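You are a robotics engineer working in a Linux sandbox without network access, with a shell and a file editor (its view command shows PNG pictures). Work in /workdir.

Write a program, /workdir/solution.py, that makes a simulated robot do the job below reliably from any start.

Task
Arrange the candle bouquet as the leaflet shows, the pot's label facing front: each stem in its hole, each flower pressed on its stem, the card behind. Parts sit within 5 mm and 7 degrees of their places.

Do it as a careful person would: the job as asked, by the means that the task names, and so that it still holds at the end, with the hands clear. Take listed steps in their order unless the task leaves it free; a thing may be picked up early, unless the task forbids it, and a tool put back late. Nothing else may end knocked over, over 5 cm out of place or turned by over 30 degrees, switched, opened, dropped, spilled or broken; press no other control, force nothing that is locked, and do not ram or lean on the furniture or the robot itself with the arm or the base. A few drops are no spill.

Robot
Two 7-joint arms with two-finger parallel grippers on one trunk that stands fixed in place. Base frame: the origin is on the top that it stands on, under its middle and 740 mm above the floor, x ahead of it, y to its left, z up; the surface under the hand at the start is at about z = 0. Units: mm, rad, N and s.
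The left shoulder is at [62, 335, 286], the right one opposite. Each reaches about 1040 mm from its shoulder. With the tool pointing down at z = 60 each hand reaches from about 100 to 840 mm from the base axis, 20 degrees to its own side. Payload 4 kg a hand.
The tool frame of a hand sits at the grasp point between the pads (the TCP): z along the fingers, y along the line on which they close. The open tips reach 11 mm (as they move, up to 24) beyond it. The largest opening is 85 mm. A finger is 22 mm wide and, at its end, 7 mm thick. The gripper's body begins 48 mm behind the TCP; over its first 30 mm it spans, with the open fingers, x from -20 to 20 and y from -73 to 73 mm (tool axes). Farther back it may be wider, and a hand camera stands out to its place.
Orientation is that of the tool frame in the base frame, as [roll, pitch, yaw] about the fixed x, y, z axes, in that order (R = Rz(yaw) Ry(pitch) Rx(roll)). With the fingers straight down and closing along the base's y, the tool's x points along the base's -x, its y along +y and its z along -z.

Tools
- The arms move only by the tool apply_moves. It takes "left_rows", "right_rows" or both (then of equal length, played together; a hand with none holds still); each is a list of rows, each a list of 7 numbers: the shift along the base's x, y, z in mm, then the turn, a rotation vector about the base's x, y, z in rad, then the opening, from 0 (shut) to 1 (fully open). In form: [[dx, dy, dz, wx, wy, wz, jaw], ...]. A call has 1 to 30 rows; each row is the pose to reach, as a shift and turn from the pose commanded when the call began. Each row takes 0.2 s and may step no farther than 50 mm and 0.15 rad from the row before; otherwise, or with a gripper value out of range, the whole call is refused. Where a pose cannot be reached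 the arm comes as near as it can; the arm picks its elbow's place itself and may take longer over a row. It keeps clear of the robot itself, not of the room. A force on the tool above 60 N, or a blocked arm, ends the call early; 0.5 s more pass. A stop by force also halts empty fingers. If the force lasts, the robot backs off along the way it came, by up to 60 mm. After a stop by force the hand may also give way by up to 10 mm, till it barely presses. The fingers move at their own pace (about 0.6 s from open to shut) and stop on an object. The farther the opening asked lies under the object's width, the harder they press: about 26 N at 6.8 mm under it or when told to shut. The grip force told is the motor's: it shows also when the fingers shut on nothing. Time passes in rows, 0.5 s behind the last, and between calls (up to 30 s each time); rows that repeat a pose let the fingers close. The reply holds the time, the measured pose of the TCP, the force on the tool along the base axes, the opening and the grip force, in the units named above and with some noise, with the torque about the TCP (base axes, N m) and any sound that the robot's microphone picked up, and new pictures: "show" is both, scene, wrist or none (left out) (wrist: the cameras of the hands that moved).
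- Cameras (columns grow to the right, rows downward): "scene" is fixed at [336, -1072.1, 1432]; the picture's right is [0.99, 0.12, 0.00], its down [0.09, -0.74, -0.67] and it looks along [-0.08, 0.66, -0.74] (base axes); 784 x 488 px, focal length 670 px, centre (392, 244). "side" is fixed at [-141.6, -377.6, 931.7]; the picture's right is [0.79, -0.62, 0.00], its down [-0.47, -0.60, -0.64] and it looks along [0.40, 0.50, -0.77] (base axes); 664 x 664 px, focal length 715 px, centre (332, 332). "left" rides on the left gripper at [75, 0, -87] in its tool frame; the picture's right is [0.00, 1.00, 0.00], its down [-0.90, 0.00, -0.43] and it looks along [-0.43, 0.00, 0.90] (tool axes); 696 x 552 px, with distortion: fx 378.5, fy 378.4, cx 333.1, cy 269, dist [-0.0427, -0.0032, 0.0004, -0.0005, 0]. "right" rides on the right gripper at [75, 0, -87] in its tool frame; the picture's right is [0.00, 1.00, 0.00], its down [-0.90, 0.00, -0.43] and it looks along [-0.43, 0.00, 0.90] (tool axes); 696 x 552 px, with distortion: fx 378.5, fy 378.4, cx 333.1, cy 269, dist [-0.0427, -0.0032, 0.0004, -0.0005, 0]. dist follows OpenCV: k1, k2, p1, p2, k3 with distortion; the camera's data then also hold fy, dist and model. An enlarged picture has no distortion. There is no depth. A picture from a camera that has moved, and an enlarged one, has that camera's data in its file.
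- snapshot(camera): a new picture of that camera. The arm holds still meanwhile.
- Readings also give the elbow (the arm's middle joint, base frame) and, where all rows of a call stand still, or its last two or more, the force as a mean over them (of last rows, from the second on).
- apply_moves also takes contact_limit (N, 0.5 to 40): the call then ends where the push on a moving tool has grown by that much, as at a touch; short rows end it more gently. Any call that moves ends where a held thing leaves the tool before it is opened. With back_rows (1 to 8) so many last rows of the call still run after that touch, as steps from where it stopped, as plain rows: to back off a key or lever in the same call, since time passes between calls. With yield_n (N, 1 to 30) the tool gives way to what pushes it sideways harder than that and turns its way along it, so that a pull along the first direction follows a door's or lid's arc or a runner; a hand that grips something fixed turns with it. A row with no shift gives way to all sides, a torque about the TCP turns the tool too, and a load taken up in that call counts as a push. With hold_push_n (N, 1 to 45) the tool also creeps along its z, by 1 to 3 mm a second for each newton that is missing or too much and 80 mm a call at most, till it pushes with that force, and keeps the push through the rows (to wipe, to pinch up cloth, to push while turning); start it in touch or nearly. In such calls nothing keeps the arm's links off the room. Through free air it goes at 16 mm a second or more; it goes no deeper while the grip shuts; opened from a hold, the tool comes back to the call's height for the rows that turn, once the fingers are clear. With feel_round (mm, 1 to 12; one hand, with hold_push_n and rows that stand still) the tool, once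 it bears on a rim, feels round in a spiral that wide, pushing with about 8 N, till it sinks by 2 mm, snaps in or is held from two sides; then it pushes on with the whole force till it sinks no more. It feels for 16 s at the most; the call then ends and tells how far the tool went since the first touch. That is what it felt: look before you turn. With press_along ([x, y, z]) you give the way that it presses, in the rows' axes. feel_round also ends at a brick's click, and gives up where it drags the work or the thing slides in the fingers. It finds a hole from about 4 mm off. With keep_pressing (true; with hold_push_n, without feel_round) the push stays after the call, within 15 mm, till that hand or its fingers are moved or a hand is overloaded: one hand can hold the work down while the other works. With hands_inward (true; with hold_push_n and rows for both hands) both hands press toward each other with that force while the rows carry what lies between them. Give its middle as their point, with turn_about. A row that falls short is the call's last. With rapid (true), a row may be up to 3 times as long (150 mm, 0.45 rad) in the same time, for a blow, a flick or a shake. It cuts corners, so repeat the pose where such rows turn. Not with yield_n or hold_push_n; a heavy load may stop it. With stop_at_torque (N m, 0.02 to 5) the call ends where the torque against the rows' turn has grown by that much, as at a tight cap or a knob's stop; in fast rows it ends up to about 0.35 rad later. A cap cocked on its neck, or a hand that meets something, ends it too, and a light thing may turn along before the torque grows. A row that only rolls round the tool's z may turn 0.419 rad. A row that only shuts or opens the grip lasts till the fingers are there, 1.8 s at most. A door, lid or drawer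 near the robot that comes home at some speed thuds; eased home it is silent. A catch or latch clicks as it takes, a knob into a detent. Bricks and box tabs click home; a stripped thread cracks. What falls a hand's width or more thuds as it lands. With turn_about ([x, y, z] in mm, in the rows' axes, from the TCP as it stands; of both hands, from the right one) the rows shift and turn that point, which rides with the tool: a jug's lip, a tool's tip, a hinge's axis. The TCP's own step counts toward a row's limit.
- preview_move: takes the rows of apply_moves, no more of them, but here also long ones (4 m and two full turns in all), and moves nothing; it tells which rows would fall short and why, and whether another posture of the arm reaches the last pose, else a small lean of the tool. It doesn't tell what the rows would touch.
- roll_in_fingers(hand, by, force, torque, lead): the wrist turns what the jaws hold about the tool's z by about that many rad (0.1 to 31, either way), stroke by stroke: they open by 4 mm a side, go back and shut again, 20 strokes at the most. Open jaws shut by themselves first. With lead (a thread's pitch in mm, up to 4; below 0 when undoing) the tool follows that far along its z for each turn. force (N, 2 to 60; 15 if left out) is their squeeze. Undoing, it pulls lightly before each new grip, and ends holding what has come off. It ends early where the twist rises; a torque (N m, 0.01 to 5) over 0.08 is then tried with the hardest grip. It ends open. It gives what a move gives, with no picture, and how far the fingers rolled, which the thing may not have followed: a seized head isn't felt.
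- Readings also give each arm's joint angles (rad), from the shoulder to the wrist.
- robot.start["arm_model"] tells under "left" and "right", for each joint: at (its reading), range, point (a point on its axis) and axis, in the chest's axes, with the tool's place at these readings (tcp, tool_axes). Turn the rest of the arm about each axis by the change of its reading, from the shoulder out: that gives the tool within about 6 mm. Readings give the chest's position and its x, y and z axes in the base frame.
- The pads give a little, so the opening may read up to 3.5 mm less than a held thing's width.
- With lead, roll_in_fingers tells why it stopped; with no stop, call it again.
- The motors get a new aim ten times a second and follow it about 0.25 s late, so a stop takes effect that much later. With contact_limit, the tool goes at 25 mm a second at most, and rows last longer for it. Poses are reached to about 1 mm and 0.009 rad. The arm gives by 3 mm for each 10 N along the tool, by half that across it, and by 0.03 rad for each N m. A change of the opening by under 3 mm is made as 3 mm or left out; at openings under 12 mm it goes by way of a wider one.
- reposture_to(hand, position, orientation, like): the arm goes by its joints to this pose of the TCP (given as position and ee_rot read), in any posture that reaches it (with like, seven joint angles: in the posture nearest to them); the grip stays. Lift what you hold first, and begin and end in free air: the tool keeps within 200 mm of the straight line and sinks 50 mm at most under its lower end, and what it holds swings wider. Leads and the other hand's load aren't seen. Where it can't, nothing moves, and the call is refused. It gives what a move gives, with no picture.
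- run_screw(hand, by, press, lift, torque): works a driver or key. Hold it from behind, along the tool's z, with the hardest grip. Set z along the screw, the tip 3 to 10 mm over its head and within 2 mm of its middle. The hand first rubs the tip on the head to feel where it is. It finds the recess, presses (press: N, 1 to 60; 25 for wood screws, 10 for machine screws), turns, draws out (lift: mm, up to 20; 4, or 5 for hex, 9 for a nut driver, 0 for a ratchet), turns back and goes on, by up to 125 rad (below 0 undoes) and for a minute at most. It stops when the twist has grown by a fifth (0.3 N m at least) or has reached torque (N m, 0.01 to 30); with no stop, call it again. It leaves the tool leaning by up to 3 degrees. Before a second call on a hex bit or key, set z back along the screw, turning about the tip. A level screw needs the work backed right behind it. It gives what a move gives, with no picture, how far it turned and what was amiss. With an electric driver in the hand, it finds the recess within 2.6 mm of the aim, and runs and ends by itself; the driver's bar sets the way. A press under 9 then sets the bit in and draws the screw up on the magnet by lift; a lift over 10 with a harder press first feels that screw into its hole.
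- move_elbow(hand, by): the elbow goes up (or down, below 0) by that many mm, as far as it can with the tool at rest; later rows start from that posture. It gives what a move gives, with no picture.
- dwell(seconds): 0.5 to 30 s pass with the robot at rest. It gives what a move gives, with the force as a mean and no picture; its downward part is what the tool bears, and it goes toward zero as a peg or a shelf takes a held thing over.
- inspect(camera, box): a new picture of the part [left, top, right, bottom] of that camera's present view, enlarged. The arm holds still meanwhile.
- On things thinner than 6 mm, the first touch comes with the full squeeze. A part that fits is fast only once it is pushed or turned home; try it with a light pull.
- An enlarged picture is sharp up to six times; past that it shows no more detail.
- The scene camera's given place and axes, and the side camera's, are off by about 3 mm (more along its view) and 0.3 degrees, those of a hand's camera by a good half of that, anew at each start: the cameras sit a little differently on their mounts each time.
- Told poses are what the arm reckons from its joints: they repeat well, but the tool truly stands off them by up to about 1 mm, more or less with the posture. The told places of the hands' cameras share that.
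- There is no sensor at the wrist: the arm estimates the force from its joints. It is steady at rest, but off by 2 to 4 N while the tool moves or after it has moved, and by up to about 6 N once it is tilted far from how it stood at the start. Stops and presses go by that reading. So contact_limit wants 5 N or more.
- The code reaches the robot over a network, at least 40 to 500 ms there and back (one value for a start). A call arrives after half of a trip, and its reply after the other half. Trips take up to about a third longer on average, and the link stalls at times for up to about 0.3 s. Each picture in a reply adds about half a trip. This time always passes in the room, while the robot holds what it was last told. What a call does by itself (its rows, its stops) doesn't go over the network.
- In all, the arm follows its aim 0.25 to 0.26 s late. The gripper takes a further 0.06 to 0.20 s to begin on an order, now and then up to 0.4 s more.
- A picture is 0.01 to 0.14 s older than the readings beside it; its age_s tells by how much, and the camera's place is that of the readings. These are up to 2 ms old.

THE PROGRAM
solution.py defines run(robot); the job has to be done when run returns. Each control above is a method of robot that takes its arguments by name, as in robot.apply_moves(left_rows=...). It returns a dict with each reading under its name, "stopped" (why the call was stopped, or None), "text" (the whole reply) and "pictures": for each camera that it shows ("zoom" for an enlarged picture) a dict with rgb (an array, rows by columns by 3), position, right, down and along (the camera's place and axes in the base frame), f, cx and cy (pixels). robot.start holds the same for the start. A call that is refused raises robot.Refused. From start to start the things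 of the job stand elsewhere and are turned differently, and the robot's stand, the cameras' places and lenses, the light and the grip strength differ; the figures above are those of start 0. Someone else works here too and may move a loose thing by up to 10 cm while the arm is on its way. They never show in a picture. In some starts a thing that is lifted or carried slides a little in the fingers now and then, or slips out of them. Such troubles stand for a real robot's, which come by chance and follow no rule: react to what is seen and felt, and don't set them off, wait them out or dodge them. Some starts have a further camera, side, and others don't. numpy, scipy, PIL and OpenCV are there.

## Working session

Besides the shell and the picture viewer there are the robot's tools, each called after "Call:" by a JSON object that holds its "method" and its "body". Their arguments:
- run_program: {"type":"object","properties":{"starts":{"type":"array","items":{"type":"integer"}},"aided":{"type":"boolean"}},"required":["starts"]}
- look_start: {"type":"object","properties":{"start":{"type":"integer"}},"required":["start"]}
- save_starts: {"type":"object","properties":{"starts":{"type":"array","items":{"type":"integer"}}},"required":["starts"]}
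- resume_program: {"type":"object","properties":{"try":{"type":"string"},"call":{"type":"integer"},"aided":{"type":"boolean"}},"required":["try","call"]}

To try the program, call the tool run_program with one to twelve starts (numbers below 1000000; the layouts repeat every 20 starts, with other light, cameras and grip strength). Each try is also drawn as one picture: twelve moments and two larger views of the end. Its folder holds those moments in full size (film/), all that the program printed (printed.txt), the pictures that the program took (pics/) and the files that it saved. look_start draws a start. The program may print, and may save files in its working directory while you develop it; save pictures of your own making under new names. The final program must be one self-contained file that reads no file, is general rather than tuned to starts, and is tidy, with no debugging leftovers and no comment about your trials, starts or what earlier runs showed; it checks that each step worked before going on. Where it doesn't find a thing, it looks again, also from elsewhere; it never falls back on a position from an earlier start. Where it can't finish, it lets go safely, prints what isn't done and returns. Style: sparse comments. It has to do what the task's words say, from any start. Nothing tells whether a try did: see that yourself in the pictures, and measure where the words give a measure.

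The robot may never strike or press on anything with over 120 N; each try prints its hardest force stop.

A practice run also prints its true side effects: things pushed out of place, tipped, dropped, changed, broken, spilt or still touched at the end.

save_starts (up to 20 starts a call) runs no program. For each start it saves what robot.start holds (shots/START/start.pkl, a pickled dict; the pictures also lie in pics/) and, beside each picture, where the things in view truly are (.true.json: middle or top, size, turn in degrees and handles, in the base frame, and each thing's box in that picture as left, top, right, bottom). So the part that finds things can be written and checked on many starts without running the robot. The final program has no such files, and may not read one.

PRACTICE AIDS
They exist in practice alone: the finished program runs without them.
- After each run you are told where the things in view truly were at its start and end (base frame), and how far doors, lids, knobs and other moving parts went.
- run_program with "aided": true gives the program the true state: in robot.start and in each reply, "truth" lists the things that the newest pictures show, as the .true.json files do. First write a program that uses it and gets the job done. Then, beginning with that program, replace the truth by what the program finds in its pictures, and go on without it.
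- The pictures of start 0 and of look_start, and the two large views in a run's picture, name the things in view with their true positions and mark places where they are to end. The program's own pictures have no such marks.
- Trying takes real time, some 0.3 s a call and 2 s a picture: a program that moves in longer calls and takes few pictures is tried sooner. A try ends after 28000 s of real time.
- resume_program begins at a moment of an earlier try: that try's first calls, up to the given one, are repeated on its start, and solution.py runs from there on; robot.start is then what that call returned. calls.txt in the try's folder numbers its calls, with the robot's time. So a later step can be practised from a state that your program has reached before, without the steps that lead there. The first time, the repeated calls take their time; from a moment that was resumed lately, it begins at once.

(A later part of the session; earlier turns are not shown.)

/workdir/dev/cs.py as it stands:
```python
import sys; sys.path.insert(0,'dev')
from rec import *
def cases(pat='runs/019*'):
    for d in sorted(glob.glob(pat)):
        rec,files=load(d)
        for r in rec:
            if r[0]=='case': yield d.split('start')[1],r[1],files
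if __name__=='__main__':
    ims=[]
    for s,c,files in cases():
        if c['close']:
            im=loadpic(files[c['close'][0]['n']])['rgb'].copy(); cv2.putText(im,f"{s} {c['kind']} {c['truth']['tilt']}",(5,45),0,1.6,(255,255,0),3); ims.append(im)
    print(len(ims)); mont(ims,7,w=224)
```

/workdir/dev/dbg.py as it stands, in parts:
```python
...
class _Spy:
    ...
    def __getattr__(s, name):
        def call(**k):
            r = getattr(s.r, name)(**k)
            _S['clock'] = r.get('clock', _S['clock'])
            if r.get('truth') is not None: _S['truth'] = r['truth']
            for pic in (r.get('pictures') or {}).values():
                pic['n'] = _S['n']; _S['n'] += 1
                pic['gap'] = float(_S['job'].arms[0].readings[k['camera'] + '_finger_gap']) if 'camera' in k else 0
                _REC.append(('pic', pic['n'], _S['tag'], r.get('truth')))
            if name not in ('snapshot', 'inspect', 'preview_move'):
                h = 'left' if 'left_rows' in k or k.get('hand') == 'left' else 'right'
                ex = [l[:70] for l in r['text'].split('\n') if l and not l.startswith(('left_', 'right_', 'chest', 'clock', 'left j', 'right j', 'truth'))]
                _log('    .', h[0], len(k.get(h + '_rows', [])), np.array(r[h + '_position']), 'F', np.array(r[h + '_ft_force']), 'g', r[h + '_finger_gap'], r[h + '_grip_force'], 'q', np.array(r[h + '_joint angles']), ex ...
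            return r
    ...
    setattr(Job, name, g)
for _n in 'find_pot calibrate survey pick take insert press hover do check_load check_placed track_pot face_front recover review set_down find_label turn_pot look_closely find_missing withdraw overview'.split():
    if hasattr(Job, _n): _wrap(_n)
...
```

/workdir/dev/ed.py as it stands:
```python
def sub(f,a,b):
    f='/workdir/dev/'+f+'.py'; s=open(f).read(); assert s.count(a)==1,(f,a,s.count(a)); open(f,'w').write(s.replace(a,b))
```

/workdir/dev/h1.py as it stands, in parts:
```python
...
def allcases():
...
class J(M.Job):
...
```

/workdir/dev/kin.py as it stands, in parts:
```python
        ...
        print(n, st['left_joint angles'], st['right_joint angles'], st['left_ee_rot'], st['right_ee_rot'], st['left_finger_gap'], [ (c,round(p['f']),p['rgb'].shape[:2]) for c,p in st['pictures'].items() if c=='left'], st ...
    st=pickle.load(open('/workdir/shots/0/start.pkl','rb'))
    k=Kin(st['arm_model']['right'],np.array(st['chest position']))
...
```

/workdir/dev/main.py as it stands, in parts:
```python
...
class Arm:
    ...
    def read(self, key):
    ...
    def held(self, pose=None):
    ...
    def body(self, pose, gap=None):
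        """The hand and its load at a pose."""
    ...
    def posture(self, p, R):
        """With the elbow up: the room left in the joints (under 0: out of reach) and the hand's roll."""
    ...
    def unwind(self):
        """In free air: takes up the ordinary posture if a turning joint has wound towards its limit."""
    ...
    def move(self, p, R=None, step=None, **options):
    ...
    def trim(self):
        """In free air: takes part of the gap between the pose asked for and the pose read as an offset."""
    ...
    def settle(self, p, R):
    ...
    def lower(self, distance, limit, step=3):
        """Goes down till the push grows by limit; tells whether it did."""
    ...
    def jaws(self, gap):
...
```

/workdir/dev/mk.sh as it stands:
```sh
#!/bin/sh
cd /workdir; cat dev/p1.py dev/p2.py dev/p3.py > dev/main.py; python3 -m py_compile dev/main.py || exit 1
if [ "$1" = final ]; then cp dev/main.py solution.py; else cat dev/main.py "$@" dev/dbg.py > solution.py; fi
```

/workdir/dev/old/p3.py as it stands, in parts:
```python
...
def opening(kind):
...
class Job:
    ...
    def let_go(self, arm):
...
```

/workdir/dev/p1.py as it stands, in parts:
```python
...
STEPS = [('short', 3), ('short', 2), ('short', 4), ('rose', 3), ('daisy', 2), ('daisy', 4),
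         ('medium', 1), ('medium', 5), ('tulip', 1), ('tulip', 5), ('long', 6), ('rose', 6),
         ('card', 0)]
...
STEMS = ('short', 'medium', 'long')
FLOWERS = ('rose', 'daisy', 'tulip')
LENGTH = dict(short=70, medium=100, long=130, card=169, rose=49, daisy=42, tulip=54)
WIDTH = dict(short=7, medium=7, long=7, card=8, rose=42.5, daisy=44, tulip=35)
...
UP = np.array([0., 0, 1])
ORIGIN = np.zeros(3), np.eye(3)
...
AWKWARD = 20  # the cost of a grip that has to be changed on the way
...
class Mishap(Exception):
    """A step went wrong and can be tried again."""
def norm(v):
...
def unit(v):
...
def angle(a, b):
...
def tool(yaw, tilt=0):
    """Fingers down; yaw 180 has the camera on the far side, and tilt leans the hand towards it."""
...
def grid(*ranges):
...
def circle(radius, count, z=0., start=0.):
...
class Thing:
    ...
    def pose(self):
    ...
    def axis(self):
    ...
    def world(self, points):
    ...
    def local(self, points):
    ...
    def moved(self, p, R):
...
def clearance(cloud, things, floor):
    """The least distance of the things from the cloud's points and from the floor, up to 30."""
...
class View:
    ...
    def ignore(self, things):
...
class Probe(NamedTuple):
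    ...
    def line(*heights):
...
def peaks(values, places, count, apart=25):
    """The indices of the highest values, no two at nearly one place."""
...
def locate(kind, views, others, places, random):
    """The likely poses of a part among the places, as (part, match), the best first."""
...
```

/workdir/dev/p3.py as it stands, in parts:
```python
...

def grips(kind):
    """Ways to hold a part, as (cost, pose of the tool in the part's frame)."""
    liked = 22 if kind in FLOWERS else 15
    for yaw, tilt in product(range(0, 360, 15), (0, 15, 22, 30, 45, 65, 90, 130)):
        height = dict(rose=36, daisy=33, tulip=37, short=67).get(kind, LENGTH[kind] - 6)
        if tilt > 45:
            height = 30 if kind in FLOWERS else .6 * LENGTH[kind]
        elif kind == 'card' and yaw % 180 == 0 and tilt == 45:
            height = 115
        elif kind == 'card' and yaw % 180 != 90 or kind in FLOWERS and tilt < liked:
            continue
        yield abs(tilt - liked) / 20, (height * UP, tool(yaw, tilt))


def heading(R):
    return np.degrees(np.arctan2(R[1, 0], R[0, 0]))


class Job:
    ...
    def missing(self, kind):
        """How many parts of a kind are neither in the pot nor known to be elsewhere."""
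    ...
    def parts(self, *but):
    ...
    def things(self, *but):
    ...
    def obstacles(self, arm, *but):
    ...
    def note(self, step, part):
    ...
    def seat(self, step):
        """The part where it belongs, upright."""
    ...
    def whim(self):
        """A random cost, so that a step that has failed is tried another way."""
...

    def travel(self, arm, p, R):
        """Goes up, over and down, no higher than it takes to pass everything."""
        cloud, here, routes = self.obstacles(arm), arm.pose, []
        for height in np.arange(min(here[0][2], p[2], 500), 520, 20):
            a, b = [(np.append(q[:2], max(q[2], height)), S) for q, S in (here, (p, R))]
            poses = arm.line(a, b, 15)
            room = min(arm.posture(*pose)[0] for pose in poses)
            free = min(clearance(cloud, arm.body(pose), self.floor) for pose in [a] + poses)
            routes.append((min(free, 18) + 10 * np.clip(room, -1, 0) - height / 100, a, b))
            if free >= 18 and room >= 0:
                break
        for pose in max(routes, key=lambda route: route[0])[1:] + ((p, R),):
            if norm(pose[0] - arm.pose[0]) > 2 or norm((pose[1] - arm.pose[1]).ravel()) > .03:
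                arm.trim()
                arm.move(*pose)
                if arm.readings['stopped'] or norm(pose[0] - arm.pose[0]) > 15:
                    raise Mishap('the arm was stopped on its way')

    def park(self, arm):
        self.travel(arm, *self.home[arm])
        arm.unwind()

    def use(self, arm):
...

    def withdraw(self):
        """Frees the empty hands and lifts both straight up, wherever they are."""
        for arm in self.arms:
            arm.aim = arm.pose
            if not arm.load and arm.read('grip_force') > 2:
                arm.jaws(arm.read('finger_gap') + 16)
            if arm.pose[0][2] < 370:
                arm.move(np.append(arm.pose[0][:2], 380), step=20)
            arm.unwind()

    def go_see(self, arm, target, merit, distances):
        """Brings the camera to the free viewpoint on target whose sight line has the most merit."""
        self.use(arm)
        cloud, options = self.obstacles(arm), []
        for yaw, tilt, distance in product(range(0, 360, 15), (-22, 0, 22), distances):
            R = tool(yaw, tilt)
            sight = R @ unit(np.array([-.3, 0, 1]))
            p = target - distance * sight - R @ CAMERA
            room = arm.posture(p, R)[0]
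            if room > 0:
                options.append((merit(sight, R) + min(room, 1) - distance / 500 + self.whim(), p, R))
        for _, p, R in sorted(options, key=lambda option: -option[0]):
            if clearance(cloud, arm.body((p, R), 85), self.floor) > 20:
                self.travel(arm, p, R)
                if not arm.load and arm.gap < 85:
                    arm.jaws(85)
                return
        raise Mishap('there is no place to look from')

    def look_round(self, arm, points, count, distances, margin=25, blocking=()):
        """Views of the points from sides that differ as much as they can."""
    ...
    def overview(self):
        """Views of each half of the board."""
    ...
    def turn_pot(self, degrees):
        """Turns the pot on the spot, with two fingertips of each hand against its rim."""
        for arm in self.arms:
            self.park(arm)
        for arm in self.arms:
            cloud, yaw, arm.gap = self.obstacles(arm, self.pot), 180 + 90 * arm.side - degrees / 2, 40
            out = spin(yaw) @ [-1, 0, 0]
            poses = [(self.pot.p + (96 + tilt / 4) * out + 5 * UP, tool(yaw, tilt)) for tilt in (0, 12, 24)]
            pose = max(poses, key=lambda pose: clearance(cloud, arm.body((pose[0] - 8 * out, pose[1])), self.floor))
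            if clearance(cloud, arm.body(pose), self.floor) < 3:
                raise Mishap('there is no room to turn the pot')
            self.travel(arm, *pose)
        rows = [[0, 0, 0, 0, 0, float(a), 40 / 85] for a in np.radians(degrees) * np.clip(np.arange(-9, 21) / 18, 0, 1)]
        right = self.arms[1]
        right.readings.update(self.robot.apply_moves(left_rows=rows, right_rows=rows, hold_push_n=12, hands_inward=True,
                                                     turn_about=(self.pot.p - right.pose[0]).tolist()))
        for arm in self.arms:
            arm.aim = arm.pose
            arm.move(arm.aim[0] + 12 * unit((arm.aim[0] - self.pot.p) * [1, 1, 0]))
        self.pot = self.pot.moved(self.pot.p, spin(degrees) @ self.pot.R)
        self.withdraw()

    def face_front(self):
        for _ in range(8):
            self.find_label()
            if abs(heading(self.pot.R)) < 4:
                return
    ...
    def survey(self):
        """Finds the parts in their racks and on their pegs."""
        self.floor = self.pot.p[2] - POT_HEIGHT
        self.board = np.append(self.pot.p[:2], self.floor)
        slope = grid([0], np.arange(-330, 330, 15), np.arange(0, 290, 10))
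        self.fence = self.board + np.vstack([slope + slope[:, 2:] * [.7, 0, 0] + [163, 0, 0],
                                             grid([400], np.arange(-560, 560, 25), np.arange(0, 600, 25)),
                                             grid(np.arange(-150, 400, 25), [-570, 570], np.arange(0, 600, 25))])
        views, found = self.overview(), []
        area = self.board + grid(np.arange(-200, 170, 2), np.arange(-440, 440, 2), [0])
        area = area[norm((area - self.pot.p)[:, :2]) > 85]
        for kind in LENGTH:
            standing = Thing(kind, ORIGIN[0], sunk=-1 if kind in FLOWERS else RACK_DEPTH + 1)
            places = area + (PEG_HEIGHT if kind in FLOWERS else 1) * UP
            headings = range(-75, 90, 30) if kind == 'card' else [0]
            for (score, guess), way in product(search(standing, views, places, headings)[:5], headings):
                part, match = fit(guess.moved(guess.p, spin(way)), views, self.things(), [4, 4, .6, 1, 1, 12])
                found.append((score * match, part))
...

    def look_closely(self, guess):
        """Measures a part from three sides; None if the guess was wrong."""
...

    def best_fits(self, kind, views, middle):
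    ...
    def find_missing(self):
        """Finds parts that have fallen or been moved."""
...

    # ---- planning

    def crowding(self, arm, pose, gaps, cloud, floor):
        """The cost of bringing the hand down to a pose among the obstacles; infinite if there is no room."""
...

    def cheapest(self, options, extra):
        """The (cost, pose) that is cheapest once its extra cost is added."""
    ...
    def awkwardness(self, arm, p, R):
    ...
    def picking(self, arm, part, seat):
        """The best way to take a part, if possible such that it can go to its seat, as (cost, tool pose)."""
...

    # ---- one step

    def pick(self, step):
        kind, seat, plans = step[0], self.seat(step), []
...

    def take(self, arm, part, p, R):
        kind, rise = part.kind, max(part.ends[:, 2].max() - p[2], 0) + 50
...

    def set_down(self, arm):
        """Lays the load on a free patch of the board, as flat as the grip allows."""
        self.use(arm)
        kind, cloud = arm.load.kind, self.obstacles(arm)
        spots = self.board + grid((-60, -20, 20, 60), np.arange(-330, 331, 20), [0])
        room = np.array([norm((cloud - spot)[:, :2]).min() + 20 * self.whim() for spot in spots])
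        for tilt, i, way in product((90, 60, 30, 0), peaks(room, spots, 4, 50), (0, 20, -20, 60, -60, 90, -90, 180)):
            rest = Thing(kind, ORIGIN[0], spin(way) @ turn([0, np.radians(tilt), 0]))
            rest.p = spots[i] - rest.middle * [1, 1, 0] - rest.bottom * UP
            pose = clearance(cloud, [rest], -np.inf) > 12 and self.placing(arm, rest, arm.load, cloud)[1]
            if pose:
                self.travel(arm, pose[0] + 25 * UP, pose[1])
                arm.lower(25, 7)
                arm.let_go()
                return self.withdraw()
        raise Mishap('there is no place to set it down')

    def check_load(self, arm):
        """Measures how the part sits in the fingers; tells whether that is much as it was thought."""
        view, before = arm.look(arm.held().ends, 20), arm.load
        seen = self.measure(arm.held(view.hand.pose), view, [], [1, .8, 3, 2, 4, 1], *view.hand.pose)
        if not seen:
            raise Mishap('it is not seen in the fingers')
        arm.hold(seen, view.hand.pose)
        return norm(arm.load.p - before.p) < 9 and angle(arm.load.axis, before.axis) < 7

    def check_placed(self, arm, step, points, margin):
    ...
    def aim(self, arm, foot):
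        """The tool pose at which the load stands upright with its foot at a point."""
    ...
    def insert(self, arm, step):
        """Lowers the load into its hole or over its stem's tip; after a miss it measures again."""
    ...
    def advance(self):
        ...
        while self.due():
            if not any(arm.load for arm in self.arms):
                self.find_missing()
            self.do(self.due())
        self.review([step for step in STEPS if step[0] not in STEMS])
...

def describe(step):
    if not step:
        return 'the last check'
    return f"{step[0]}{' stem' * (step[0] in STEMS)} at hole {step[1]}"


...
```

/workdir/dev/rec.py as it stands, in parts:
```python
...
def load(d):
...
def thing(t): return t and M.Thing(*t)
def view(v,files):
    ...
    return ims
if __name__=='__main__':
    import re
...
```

```bash
cd /workdir; cat > dev/h3.py <<'E'
import sys; sys.path.insert(0,'dev')
from h1 import *
def f(a):
    s,c,files=a; j=J(c); vs=[view(v,files) for v in c['close']]; m=np.array(c['truth']['centre'])
    F=j.best_fits(c['kind'],vs,m); p=min(F,key=lambda x:max(M.norm(x[0].middle-m),3)-x[1])[0]
    return s,{k:c[k] for k in('kind','truth','parts','things','pot','board')},(p.kind,p.p,p.R,p.sunk)
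with Pool(2) as p: R=p.map(f,allcases(),1)
pickle.dump(R,open('dev/cases.pkl','wb'))
E
OMP_NUM_THREADS=1 python3 dev/h3.py; cat > dev/h4.py <<'E'
import sys,time; sys.path.insert(0,'dev')
from rec import *
from scipy.spatial.transform import Rotation
from multiprocessing import Pool
class Rb: start=pickle.load(open('shots/0/start.pkl','rb'))
def job(c):
    j=M.Job(Rb); T=[thing(t) for t in c['things']]; j.pot=thing(c['pot']); j.board=c['board']; j.floor=j.board[2]
    j.fixtures=[t for t in T if t.kind in('post','rack','peg')]
    slope = M.grid([0], np.arange(-330, 330, 15), np.arange(0, 290, 10)); j.fence=j.board+slope + slope[:, 2:] * [.7, 0, 0] + [163, 0, 0]
    for t in map(thing,c['parts']):
        if M.norm((t.p-j.pot.p)[:2])<70:
            hole=M.norm(j.pot.world(M.HOLES)[:,:2]-t.p[:2]).argmin(); j.note((t.kind,hole),t)
        else: j.loose.append(t)
    for a in j.arms:
        j.home[a]=(np.array([max(j.pot.p[0] + 45, 340), j.pot.p[1] + 330 * a.side, 390]),M.tool(180))
        a.readings[a.name+'_position']=j.home[a][0]; a.readings[a.name+'_ee_rot']=Rotation.from_matrix(M.tool(180)).as_euler('xyz'); a.aim=a.pose
    return j
def one(x):
    s,c,p=x; j=job(c); part=thing(p); j.loose.append(part); step=[t for t in M.STEPS if t[0]==part.kind and t not in j.placed][0]
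    for t in M.STEPS[:M.STEPS.index(step)]:
        if t not in j.placed and M.norm(part.middle-j.pot.p)>85: j.note(t,j.seat(t))
    t0=time.process_time(); out=[]
    for a in sorted(j.arms,key=lambda a:a.side*(j.pot.p[1]-part.p[1])):
        r=j.picking(a,part,j.seat(step)); cost,pose=r[:2]
        out.append('%s %5.1f'%(a.name[0],cost)+(' t%2.0f g%3.0f h%3.0f'%(M.angle(pose[1][:,2],-M.UP),M.angle(pose[1][:,2],-part.axis),part.local(pose[0])[2]) if pose else ' '*14))
    return f"{s:5}{part.kind:7}{c['truth']['tilt']:4} {str((part.middle-j.board).round().astype(int)):17} {' | '.join(out)} {time.process_time()-t0:.0f}s"
if __name__=='__main__':
    C=sorted(pickle.load(open('dev/cases.pkl','rb')),key=lambda x:x[1]['kind'])
    with Pool(2) as p: print('\n'.join(p.map(one,C,1)))
E
OMP_NUM_THREADS=1 python3 dev/h4.py
```

```text
11   card     90 [96 18  5]        l   inf               | r   inf               1s
4    card     99 [ 92 154  16]     l   inf               | r   inf               1s
6    card     90 [ 97 148   4]     l   inf               | r   inf               1s
7    card     90 [ 80 328   5]     l  25.6 t 0 g 90 h101 | r   inf               0s
8    card    113 [ 93 188  36]     l   inf               | r   inf               0s
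9    card     90 [ 86 152   6]     l   inf               | r   inf               1s
11   daisy   151 [ -53 -228   20]  r  27.2 t32 g130 h 10 | l  26.7 t21 g130 h 15 0s
4    daisy    57 [ -4 -39  78]     r   inf               | l  24.2 t32 g 65 h 37 1s
6    daisy    56 [   5 -238   18]  r  25.2 t33 g 90 h 32 | l   inf               1s
7    daisy   151 [  21 -125   19]  r   inf               | l   inf               0s
18.1 daisy    56 [-104 -252   18]  r   inf               | l   inf               1s
11   long     95 [  2 103   9]     l   inf               | r   inf               1s
4    long     90 [ 65 106   4]     l   inf               | r   inf               1s
6    long     90 [-17  98   4]     l   inf               | r   inf               1s
7    long     94 [  8 107   8]     l   inf               | r   inf               1s
8    long     89 [-20  35  64]     l   inf               | r   inf               1s
9    long     90 [ 33 114   6]     l   inf               | r   inf               1s
18.0 long      4 [123 192  65]     l   0.8 t14 g 15 h124 | r   1.2 t11 g 15 h124 18s
11   medium   90 [ 44 112   5]     l  24.8 t26 g 65 h 60 | r   inf               1s
4    medium   90 [54 96  4]        l   inf               | r   inf               1s
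6    medium   90 [73 61  4]        l   inf               | r   inf               1s
7    medium   90 [56 90  4]        l   inf               | r   inf               1s
8    medium   90 [ 63 111   3]     l   inf               | r   inf               1s
11   rose      0 [  -1 -278   25]  r   0.5 t22 g 22 h 36 | l   1.6 t22 g 22 h 36 4s
4    rose    142 [  28 -132   21]  r   inf               | l   inf               0s
6    rose     80 [  1 -41  81]     r   3.8 t40 g 45 h 38 | l   3.1 t40 g 45 h 38 1s
7    rose     60 [  58 -107   19]  r   2.9 t37 g 30 h 42 | l   2.2 t37 g 30 h 42 1s
8    rose    142 [  15 -147   21]  r   inf               | l   inf               0s
9    rose     55 [  9 -57 122]     r   inf               | l   2.5 t51 g 30 h 42 1s
18.2 rose      0 [-39 -25  86]     r   0.3 t22 g 22 h 36 | l   0.7 t22 g 22 h 36 1s
6    short     0 [-75 188  35]     l   0.7 t15 g 15 h 67 | r   0.8 t15 g 15 h 67 17s
18.3 short     0 [-9 45 95]        l   0.7 t15 g 15 h 67 | r   0.7 t15 g 15 h 67 20s
11   tulip    66 [10  8 79]        r   3.2 t32 g 45 h 42 | l   2.6 t32 g 45 h 42 1s
4    tulip    66 [ -70 -117   18]  r   inf               | l   inf               1s
6    tulip    90 [-106 -161   19]  r  24.5 t39 g 65 h 30 | l  23.3 t29 g 65 h 30 1s
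7    tulip    66 [ -89 -122   18]  r   3.4 t26 g 45 h 41 | l   3.5 t21 g 45 h 39 1s
8    tulip    67 [ 12 -36  77]     r   inf               | l   4.0 t22 g 45 h 39 0s
9    tulip    65 [ 5 -9 77]        r   inf               | l   inf               1s
18.0 tulip    20 [-101 -197   43]  r   0.2 t20 g 22 h 37 | l   0.2 t21 g 22 h 37 1s
```

```bash
cd /workdir/dev; python3 - <<'E'
from ed import sub
s=open('p3.py').read()
def cut(a,b,new):
    global s
    i=s.index(a); j=s.index(b,i); s=s[:i]+new+s[j:]
cut('def grips(kind):','def heading(','''def grips(kind):
    """Ways to hold a part, as (cost, pose of the tool in the part's frame)."""
    usual = dict(rose=36, daisy=33, tulip=37, short=67).get(kind, LENGTH[kind] - 6)
    for yaw, tilt in product(range(0, 360, 15), (0, 15, 22, 30, 45, 57, 75, 90, 110, 130, 150)):
        if kind in FLOWERS:
            heights = [] if tilt < 22 else [usual if tilt <= 45 else 28]
        elif kind == 'card':
            heights = [usual] * (yaw % 180 == 90) if tilt < 45 else [15, 45, 80, 112] * (yaw % 180 == 0)
        else:
            heights = [usual] if tilt < 45 else np.linspace(12, usual, 4)
        for height in heights:
            yield abs(tilt - (22 if kind in FLOWERS else 15)) / 20, (height * UP, tool(yaw, tilt))


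''')
cut('    def travel(','    def park(','''    def travel(self, arm, p, R):
        """Goes up, over and down, no higher than it takes to pass everything."""
        cloud, here, routes = self.obstacles(arm), arm.pose, []
        for height in np.arange(min(here[0][2], p[2], 500), 520, 20):
            a, b = [(np.append(q[:2], max(q[2], height)), S) for q, S in (here, (p, R))]
            poses = [a] + arm.line(a, b, 15)
            room = min(arm.posture(*pose)[0] for pose in poses)
            free = [clearance(cloud, arm.body(pose), self.floor) for pose in poses]
            if min(free) >= min(3, free[0] - 1):
                routes.append((min(*free, 18) + 10 * np.clip(room, -3, 0) - height / 100, a, b))
            if min(free) >= 18 and room >= 0:
                break
        if not routes:
            raise Mishap('the way is blocked')
        for pose in max(routes, key=lambda route: route[0])[1:] + ((p, R),):
            if norm(pose[0] - arm.pose[0]) > 2 or norm((pose[1] - arm.pose[1]).ravel()) > .03:
                arm.trim()
                arm.move(*pose)
                if arm.readings['stopped'] or norm(pose[0] - arm.pose[0]) > 15:
                    raise Mishap('the arm was stopped on its way')

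''')
cut('    def withdraw(','    def go_see(','''    def withdraw(self):
        """Frees the empty hands, lifts both straight up and parks them, wherever they are."""
        for arm in sorted(self.arms, key=lambda arm: arm.side * arm.pose[0][1]):
            arm.aim = arm.pose
            if not arm.load and arm.read('grip_force') > 2:
                arm.jaws(arm.read('finger_gap') + 16)
            rise = 250 - min(thing.bottom for thing in arm.body(arm.pose))
            if rise > 0:
                arm.move(arm.pose[0] + rise * UP, step=20)
            elif rise < -80:
                arm.unwind()
            self.park(arm)

''')
cut('    def look_closely(','    # ---- planning','''    def find_among(self, kind, views, places):
        """The likeliest pose of a part that is not yet known, as (part, match); None if nothing is like it."""
        for view in views:
            view.ignore(self.parts())
        return next(iter(locate(kind, views, self.things(), places, self.random)), None)

    def look_closely(self, guess):
        """Measures a part from four sides; None if the guess was wrong."""
        arm = max(self.arms, key=lambda arm: arm.side * (guess.middle - self.board)[1] + 100 * self.whim())
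        views = self.look_round(arm, np.linspace(*guess.ends, 3), 4, (220, 270), 35, self.things())
        reach = np.linspace(-1, 1, 50) * (LENGTH[guess.kind] / 2 + 30)
        part, match = self.find_among(guess.kind, views, guess.middle + grid(reach, reach, reach)) or (None, 0)
        return part if match > .6 else None

    def find_fallen(self, kind):
        """Searches the board, the table round it and the pot for a part."""
        views = self.overview()
        places = self.board + grid(np.arange(-260, 200, 5), np.arange(-480, 480, 5), np.arange(-10, 170, 6))
        places = places[(norm((places - self.pot.p)[:, :2]) > 70) | (places[:, 2] > self.pot.p[2] - 3)]
        for _ in range(3):
            guess, _ = self.find_among(kind, views, places) or (None, 0)
            if not guess:
                break
            part = self.look_closely(guess)
            if part:
                return part
            places = places[norm(places - guess.middle) > LENGTH[kind] / 2 + 10]
        raise Mishap(f'the {name(kind)} was not found')

''')
cut('    def pick(self','    def take(','''    def pushing(self, arm, part):
        """The best stroke to push a part towards free room, as (cost, (tool pose, shift))."""
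        cloud, options = self.obstacles(arm, part), []
        standing = cloud[cloud[:, 2] > part.bottom + 4]
        for way in circle(1, 24):
            path = [part.moved(part.p + distance * way, part.R) for distance in range(0, 61, 10)]
            free = [clearance(standing, [thing], -np.inf) for thing in path]
            room = min(norm((standing - path[-1].middle)[:, :2]).min(), 90)
            if min(free) < min(free[0], 0) - 1 or (abs(path[-1].middle - self.board)[:2] > (140, 360)).any():
                continue
            back = ((part.middle - part.cloud()) @ way).max() + 22
            for yaw, tilt in product(range(0, 360, 30), (-30, 0, 30)):
                R = tool(yaw, tilt)
                p = part.middle - back * way - 20 * R[:, 2]
                p[2] += part.bottom + 2 - arm.hand((p, R), 0).bottom
                options.append((self.awkwardness(arm, p, R) - room / 15, ((p, R), (back + 45) * way)))

        def extra(stroke):
            (p, R), shift = stroke
            return max(self.crowding(arm, (p + share * shift, R), (0, 0), cloud, part.bottom)
                       for share in np.linspace(0, 1, 6))
        return self.cheapest(options, extra)

    # ---- one step

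    def pick(self, step):
        """Takes up a part for the step; one that is hemmed in is pushed free first."""
        kind, seat, plans = step[0], self.seat(step), []
        part = min((part for part in self.loose if part.kind == kind), key=lambda part: norm(part.p - seat.p))
        across = {arm: arm.side * (self.pot.p - part.middle)[1] for arm in self.arms}
        arms = [arm for arm in sorted(across, key=across.get) if across[arm] < 150]
        try:
            for arm in arms:
                self.use(arm)
                plans.append((*self.picking(arm, part, seat), arm))
                if plans[-1][0] < AWKWARD:
                    break
            _, pose, arm = min(plans, key=lambda plan: plan[0])
            if not pose:
                self.push_free(arms, part)
                raise Mishap('it had to be pushed free')
            self.use(arm)
            self.take(arm, part, *pose)
        finally:
            self.loose.remove(part)
        return arm

    def push_free(self, arms, part):
        for arm in arms:
            self.use(arm)
            stroke = self.pushing(arm, part)[1]
            if stroke:
                (p, R), shift = stroke
                arm.jaws(0)
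                self.travel(arm, p + 60 * UP, R)
                arm.settle(p + 50 * UP, R)
                if arm.lower(50, 7, 5):
                    arm.move(arm.pose[0] + 1.5 * UP)
                arm.move(arm.aim[0] + shift, step=5, contact_limit=7)
                return arm.move(arm.aim[0] - 8 * unit(shift))
        raise Mishap('it cannot be reached')

''')
s=s.replace("    # ---- one step\n\n    def pushing","    def pushing")
cut('    def set_down(','    def check_load(','''    def set_down(self, arm):
        """Lays the load on a free patch of the board, its top towards where it is best taken from."""
        self.use(arm)
        cloud, options = self.obstacles(arm), []
        spots = self.board + grid(np.arange(-80, 81, 20), arm.side * np.arange(0, 331, 20), [2])
        room = np.array([norm((cloud - spot)[:, :2]).min() for spot in spots])
        for i, yaw, tilt in product(peaks(room, spots, 5, 50), range(0, 360, 20), range(-45, 46, 15)):
            R = tool(yaw, tilt)
            hand, load = arm.body((ORIGIN[0], R))
            p = spots[i] - load.middle * [1, 1, 0] - min(hand.bottom, load.bottom) * UP
            cost = abs(angle(load.axis, UP) - 75) / 20 + norm(load.axis[:2] - [0, arm.side]) - room[i] / 20
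            options.append((cost + self.awkwardness(arm, p, R), (p, R)))

        def extra(pose):
            if clearance(cloud, [arm.held(pose)], -np.inf) < 10:
                return np.inf
            return self.crowding(arm, pose, (WIDTH[arm.load.kind], opening(arm.load.kind)), cloud, self.floor)
        pose = self.cheapest(options, extra)[1]
        if not pose:
            raise Mishap('there is no place to set it down')
        self.travel(arm, pose[0] + 25 * UP, pose[1])
        arm.lower(25, 7)
        arm.let_go()
        self.withdraw()

''')
s=s.replace("""            if not any(arm.load for arm in self.arms):
                self.find_missing()
""","""            for kind in LENGTH:
                while self.missing(kind) > sum(bool(arm.load) and arm.load.kind == kind for arm in self.arms):
                    self.loose.append(self.find_fallen(kind))
""")
s=s.replace("""        self.withdraw()
        for arm in self.arms:
            if arm.load:
                self.set_down(arm)
            self.park(arm)
""","""        self.withdraw()
        for arm in self.arms:
            if arm.load:
                self.set_down(arm)
""")
s=s.replace("""        for arm in self.arms:
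            self.park(arm)
        for arm in self.arms:
            cloud, yaw""","""        self.withdraw()
        for arm in self.arms:
            cloud, yaw""")
s=s.replace('''def describe(step):
    if not step:
        return 'the last check'
    return f"{step[0]}{' stem' * (step[0] in STEMS)} at hole {step[1]}"
''','''def name(kind):
    return f'{kind} stem' if kind in STEMS else kind


def describe(step):
    return f'{name(step[0])} at hole {step[1]}' if step else 'the last check'
''')
open('p3.py','w').write(s)
sub('dbg','look_closely find_missing withdraw','look_closely find_fallen push_free withdraw')
sub('h4',"    return f\"{s:5}","""    if all('inf' in o for o in out):
        for a in j.arms:
            cost,st=j.pushing(a,part); out.append('push %.1f %s'%(cost,st and (st[1].round(),round(M.angle(st[0][1][:,2],-M.UP)))))
    return f\"{s:5}""")
E
./mk.sh; cd ..; OMP_NUM_THREADS=1 python3 dev/h4.py
```

```text
11   card     90 [96 18  5]        l   inf               | r  24.5 t33 g 57 h112 1s
4    card     99 [ 92 154  16]     l   inf               | r   inf               | push inf None | push inf None 65s
6    card     90 [ 97 148   4]     l   inf               | r   inf               | push inf None | push inf None 68s
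7    card     90 [ 80 328   5]     l  24.7 t15 g 75 h 80 | r  26.6 t20 g110 h 15 1s
8    card    113 [ 93 188  36]     l   inf               | r  24.8 t23 g 90 h 15 0s
9    card     90 [ 86 152   6]     l   inf               | r   inf               | push inf None | push inf None 73s
11   daisy   151 [ -53 -228   20]  r  27.2 t32 g130 h 10 | l  26.4 t40 g110 h 15 1s
4    daisy    57 [ -4 -39  78]     r   inf               | l   5.6 t30 g 57 h 35 1s
6    daisy    56 [   5 -238   18]  r  25.2 t33 g 90 h 31 | l  25.4 t45 g 90 h 36 1s
7    daisy   151 [  21 -125   19]  r  28.4 t 2 g150 h 19 | l   inf               0s
18.1 daisy    56 [-104 -252   18]  r   inf               | l   inf               | push inf None | push -1.2 (array([82., 22.,  0.]), 30) 32s
11   long     95 [  2 103   9]     l   inf               | r   6.2 t38 g 57 h122 6s
4    long     90 [ 65 106   4]     l  25.2 t 0 g 90 h 49 | r  25.0 t 0 g 90 h 49 6s
6    long     90 [-17  98   4]     l   inf               | r  24.9 t15 g 75 h124 6s
7    long     94 [  8 107   8]     l  27.0 t36 g130 h 11 | r  27.8 t36 g130 h 11 6s
8    long     89 [-20  35  64]     l   inf               | r  27.5 t42 g130 h 12 5s
9    long     90 [ 33 114   6]     l  24.9 t 4 g 90 h 49 | r  25.0 t11 g 90 h 49 6s
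18.0 long      4 [123 192  65]     l   0.8 t14 g 15 h124 | r   1.2 t11 g 15 h124 18s
11   medium   90 [ 44 112   5]     l  25.0 t16 g 75 h 39 | r   inf               3s
4    medium   90 [54 96  4]        l   inf               | r   inf               | push -1.9 (array([-69.,  40.,   0.]), 0) | push -2.1 (array([ 69., -40.,   0.]), 0) 52s
6    medium   90 [73 61  4]        l   inf               | r   inf               | push -0.7 (array([-83.,  83.,   0.]), 30) | push -0.7 (array([-83.,  83.,   0.]), 30) 98s
7    medium   90 [56 90  4]        l   inf               | r  25.1 t 3 g 90 h 12 4s
8    medium   90 [ 63 111   3]     l   inf               | r   inf               | push -2.6 (array([ 99., -57.,   0.]), 0) | push -2.4 (array([ 99., -57.,   0.]), 0) 35s
11   rose      0 [  -1 -278   25]  r   0.5 t22 g 22 h 36 | l   1.6 t22 g 22 h 36 4s
4    rose    142 [  28 -132   21]  r   inf               | l   inf               | push -3.8 (array([89.,  0.,  0.]), 0) | push -3.8 (array([89.,  0.,  0.]), 30) 13s
6    rose     80 [  1 -41  81]     r   3.8 t40 g 45 h 38 | l   3.1 t40 g 45 h 38 1s
7    rose     60 [  58 -107   19]  r   2.9 t37 g 30 h 42 | l   2.2 t37 g 30 h 42 2s
8    rose    142 [  15 -147   21]  r  27.6 t16 g150 h 18 | l  26.9 t14 g130 h 20 1s
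9    rose     55 [  9 -57 122]     r   inf               | l   2.5 t51 g 30 h 42 1s
18.2 rose      0 [-39 -25  86]     r   0.3 t22 g 22 h 36 | l   0.7 t22 g 22 h 36 1s
6    short     0 [-75 188  35]     l   0.7 t15 g 15 h 67 | r   0.8 t15 g 15 h 67 16s
18.3 short     0 [-9 45 95]        l   0.7 t15 g 15 h 67 | r   0.7 t15 g 15 h 67 20s
11   tulip    66 [10  8 79]        r   3.2 t32 g 45 h 42 | l   2.6 t32 g 45 h 42 1s
4    tulip    66 [ -70 -117   18]  r   inf               | l   inf               | push -4.5 (array([-83.,   0.,   0.]), 30) | push -5.0 (array([-83.,   0.,   0.]), 30) 15s
6    tulip    90 [-106 -161   19]  r   6.6 t44 g 57 h 28 | l   4.6 t33 g 57 h 28 1s
7    tulip    66 [ -89 -122   18]  r   3.4 t26 g 45 h 41 | l   3.5 t21 g 45 h 39 1s
8    tulip    67 [ 12 -36  77]     r   inf               | l   4.0 t22 g 45 h 39 1s
9    tulip    65 [ 5 -9 77]        r   inf               | l   inf               | push inf None | push inf None 34s
18.0 tulip    20 [-101 -197   43]  r   0.2 t20 g 22 h 37 | l   0.2 t21 g 22 h 37 1s
```

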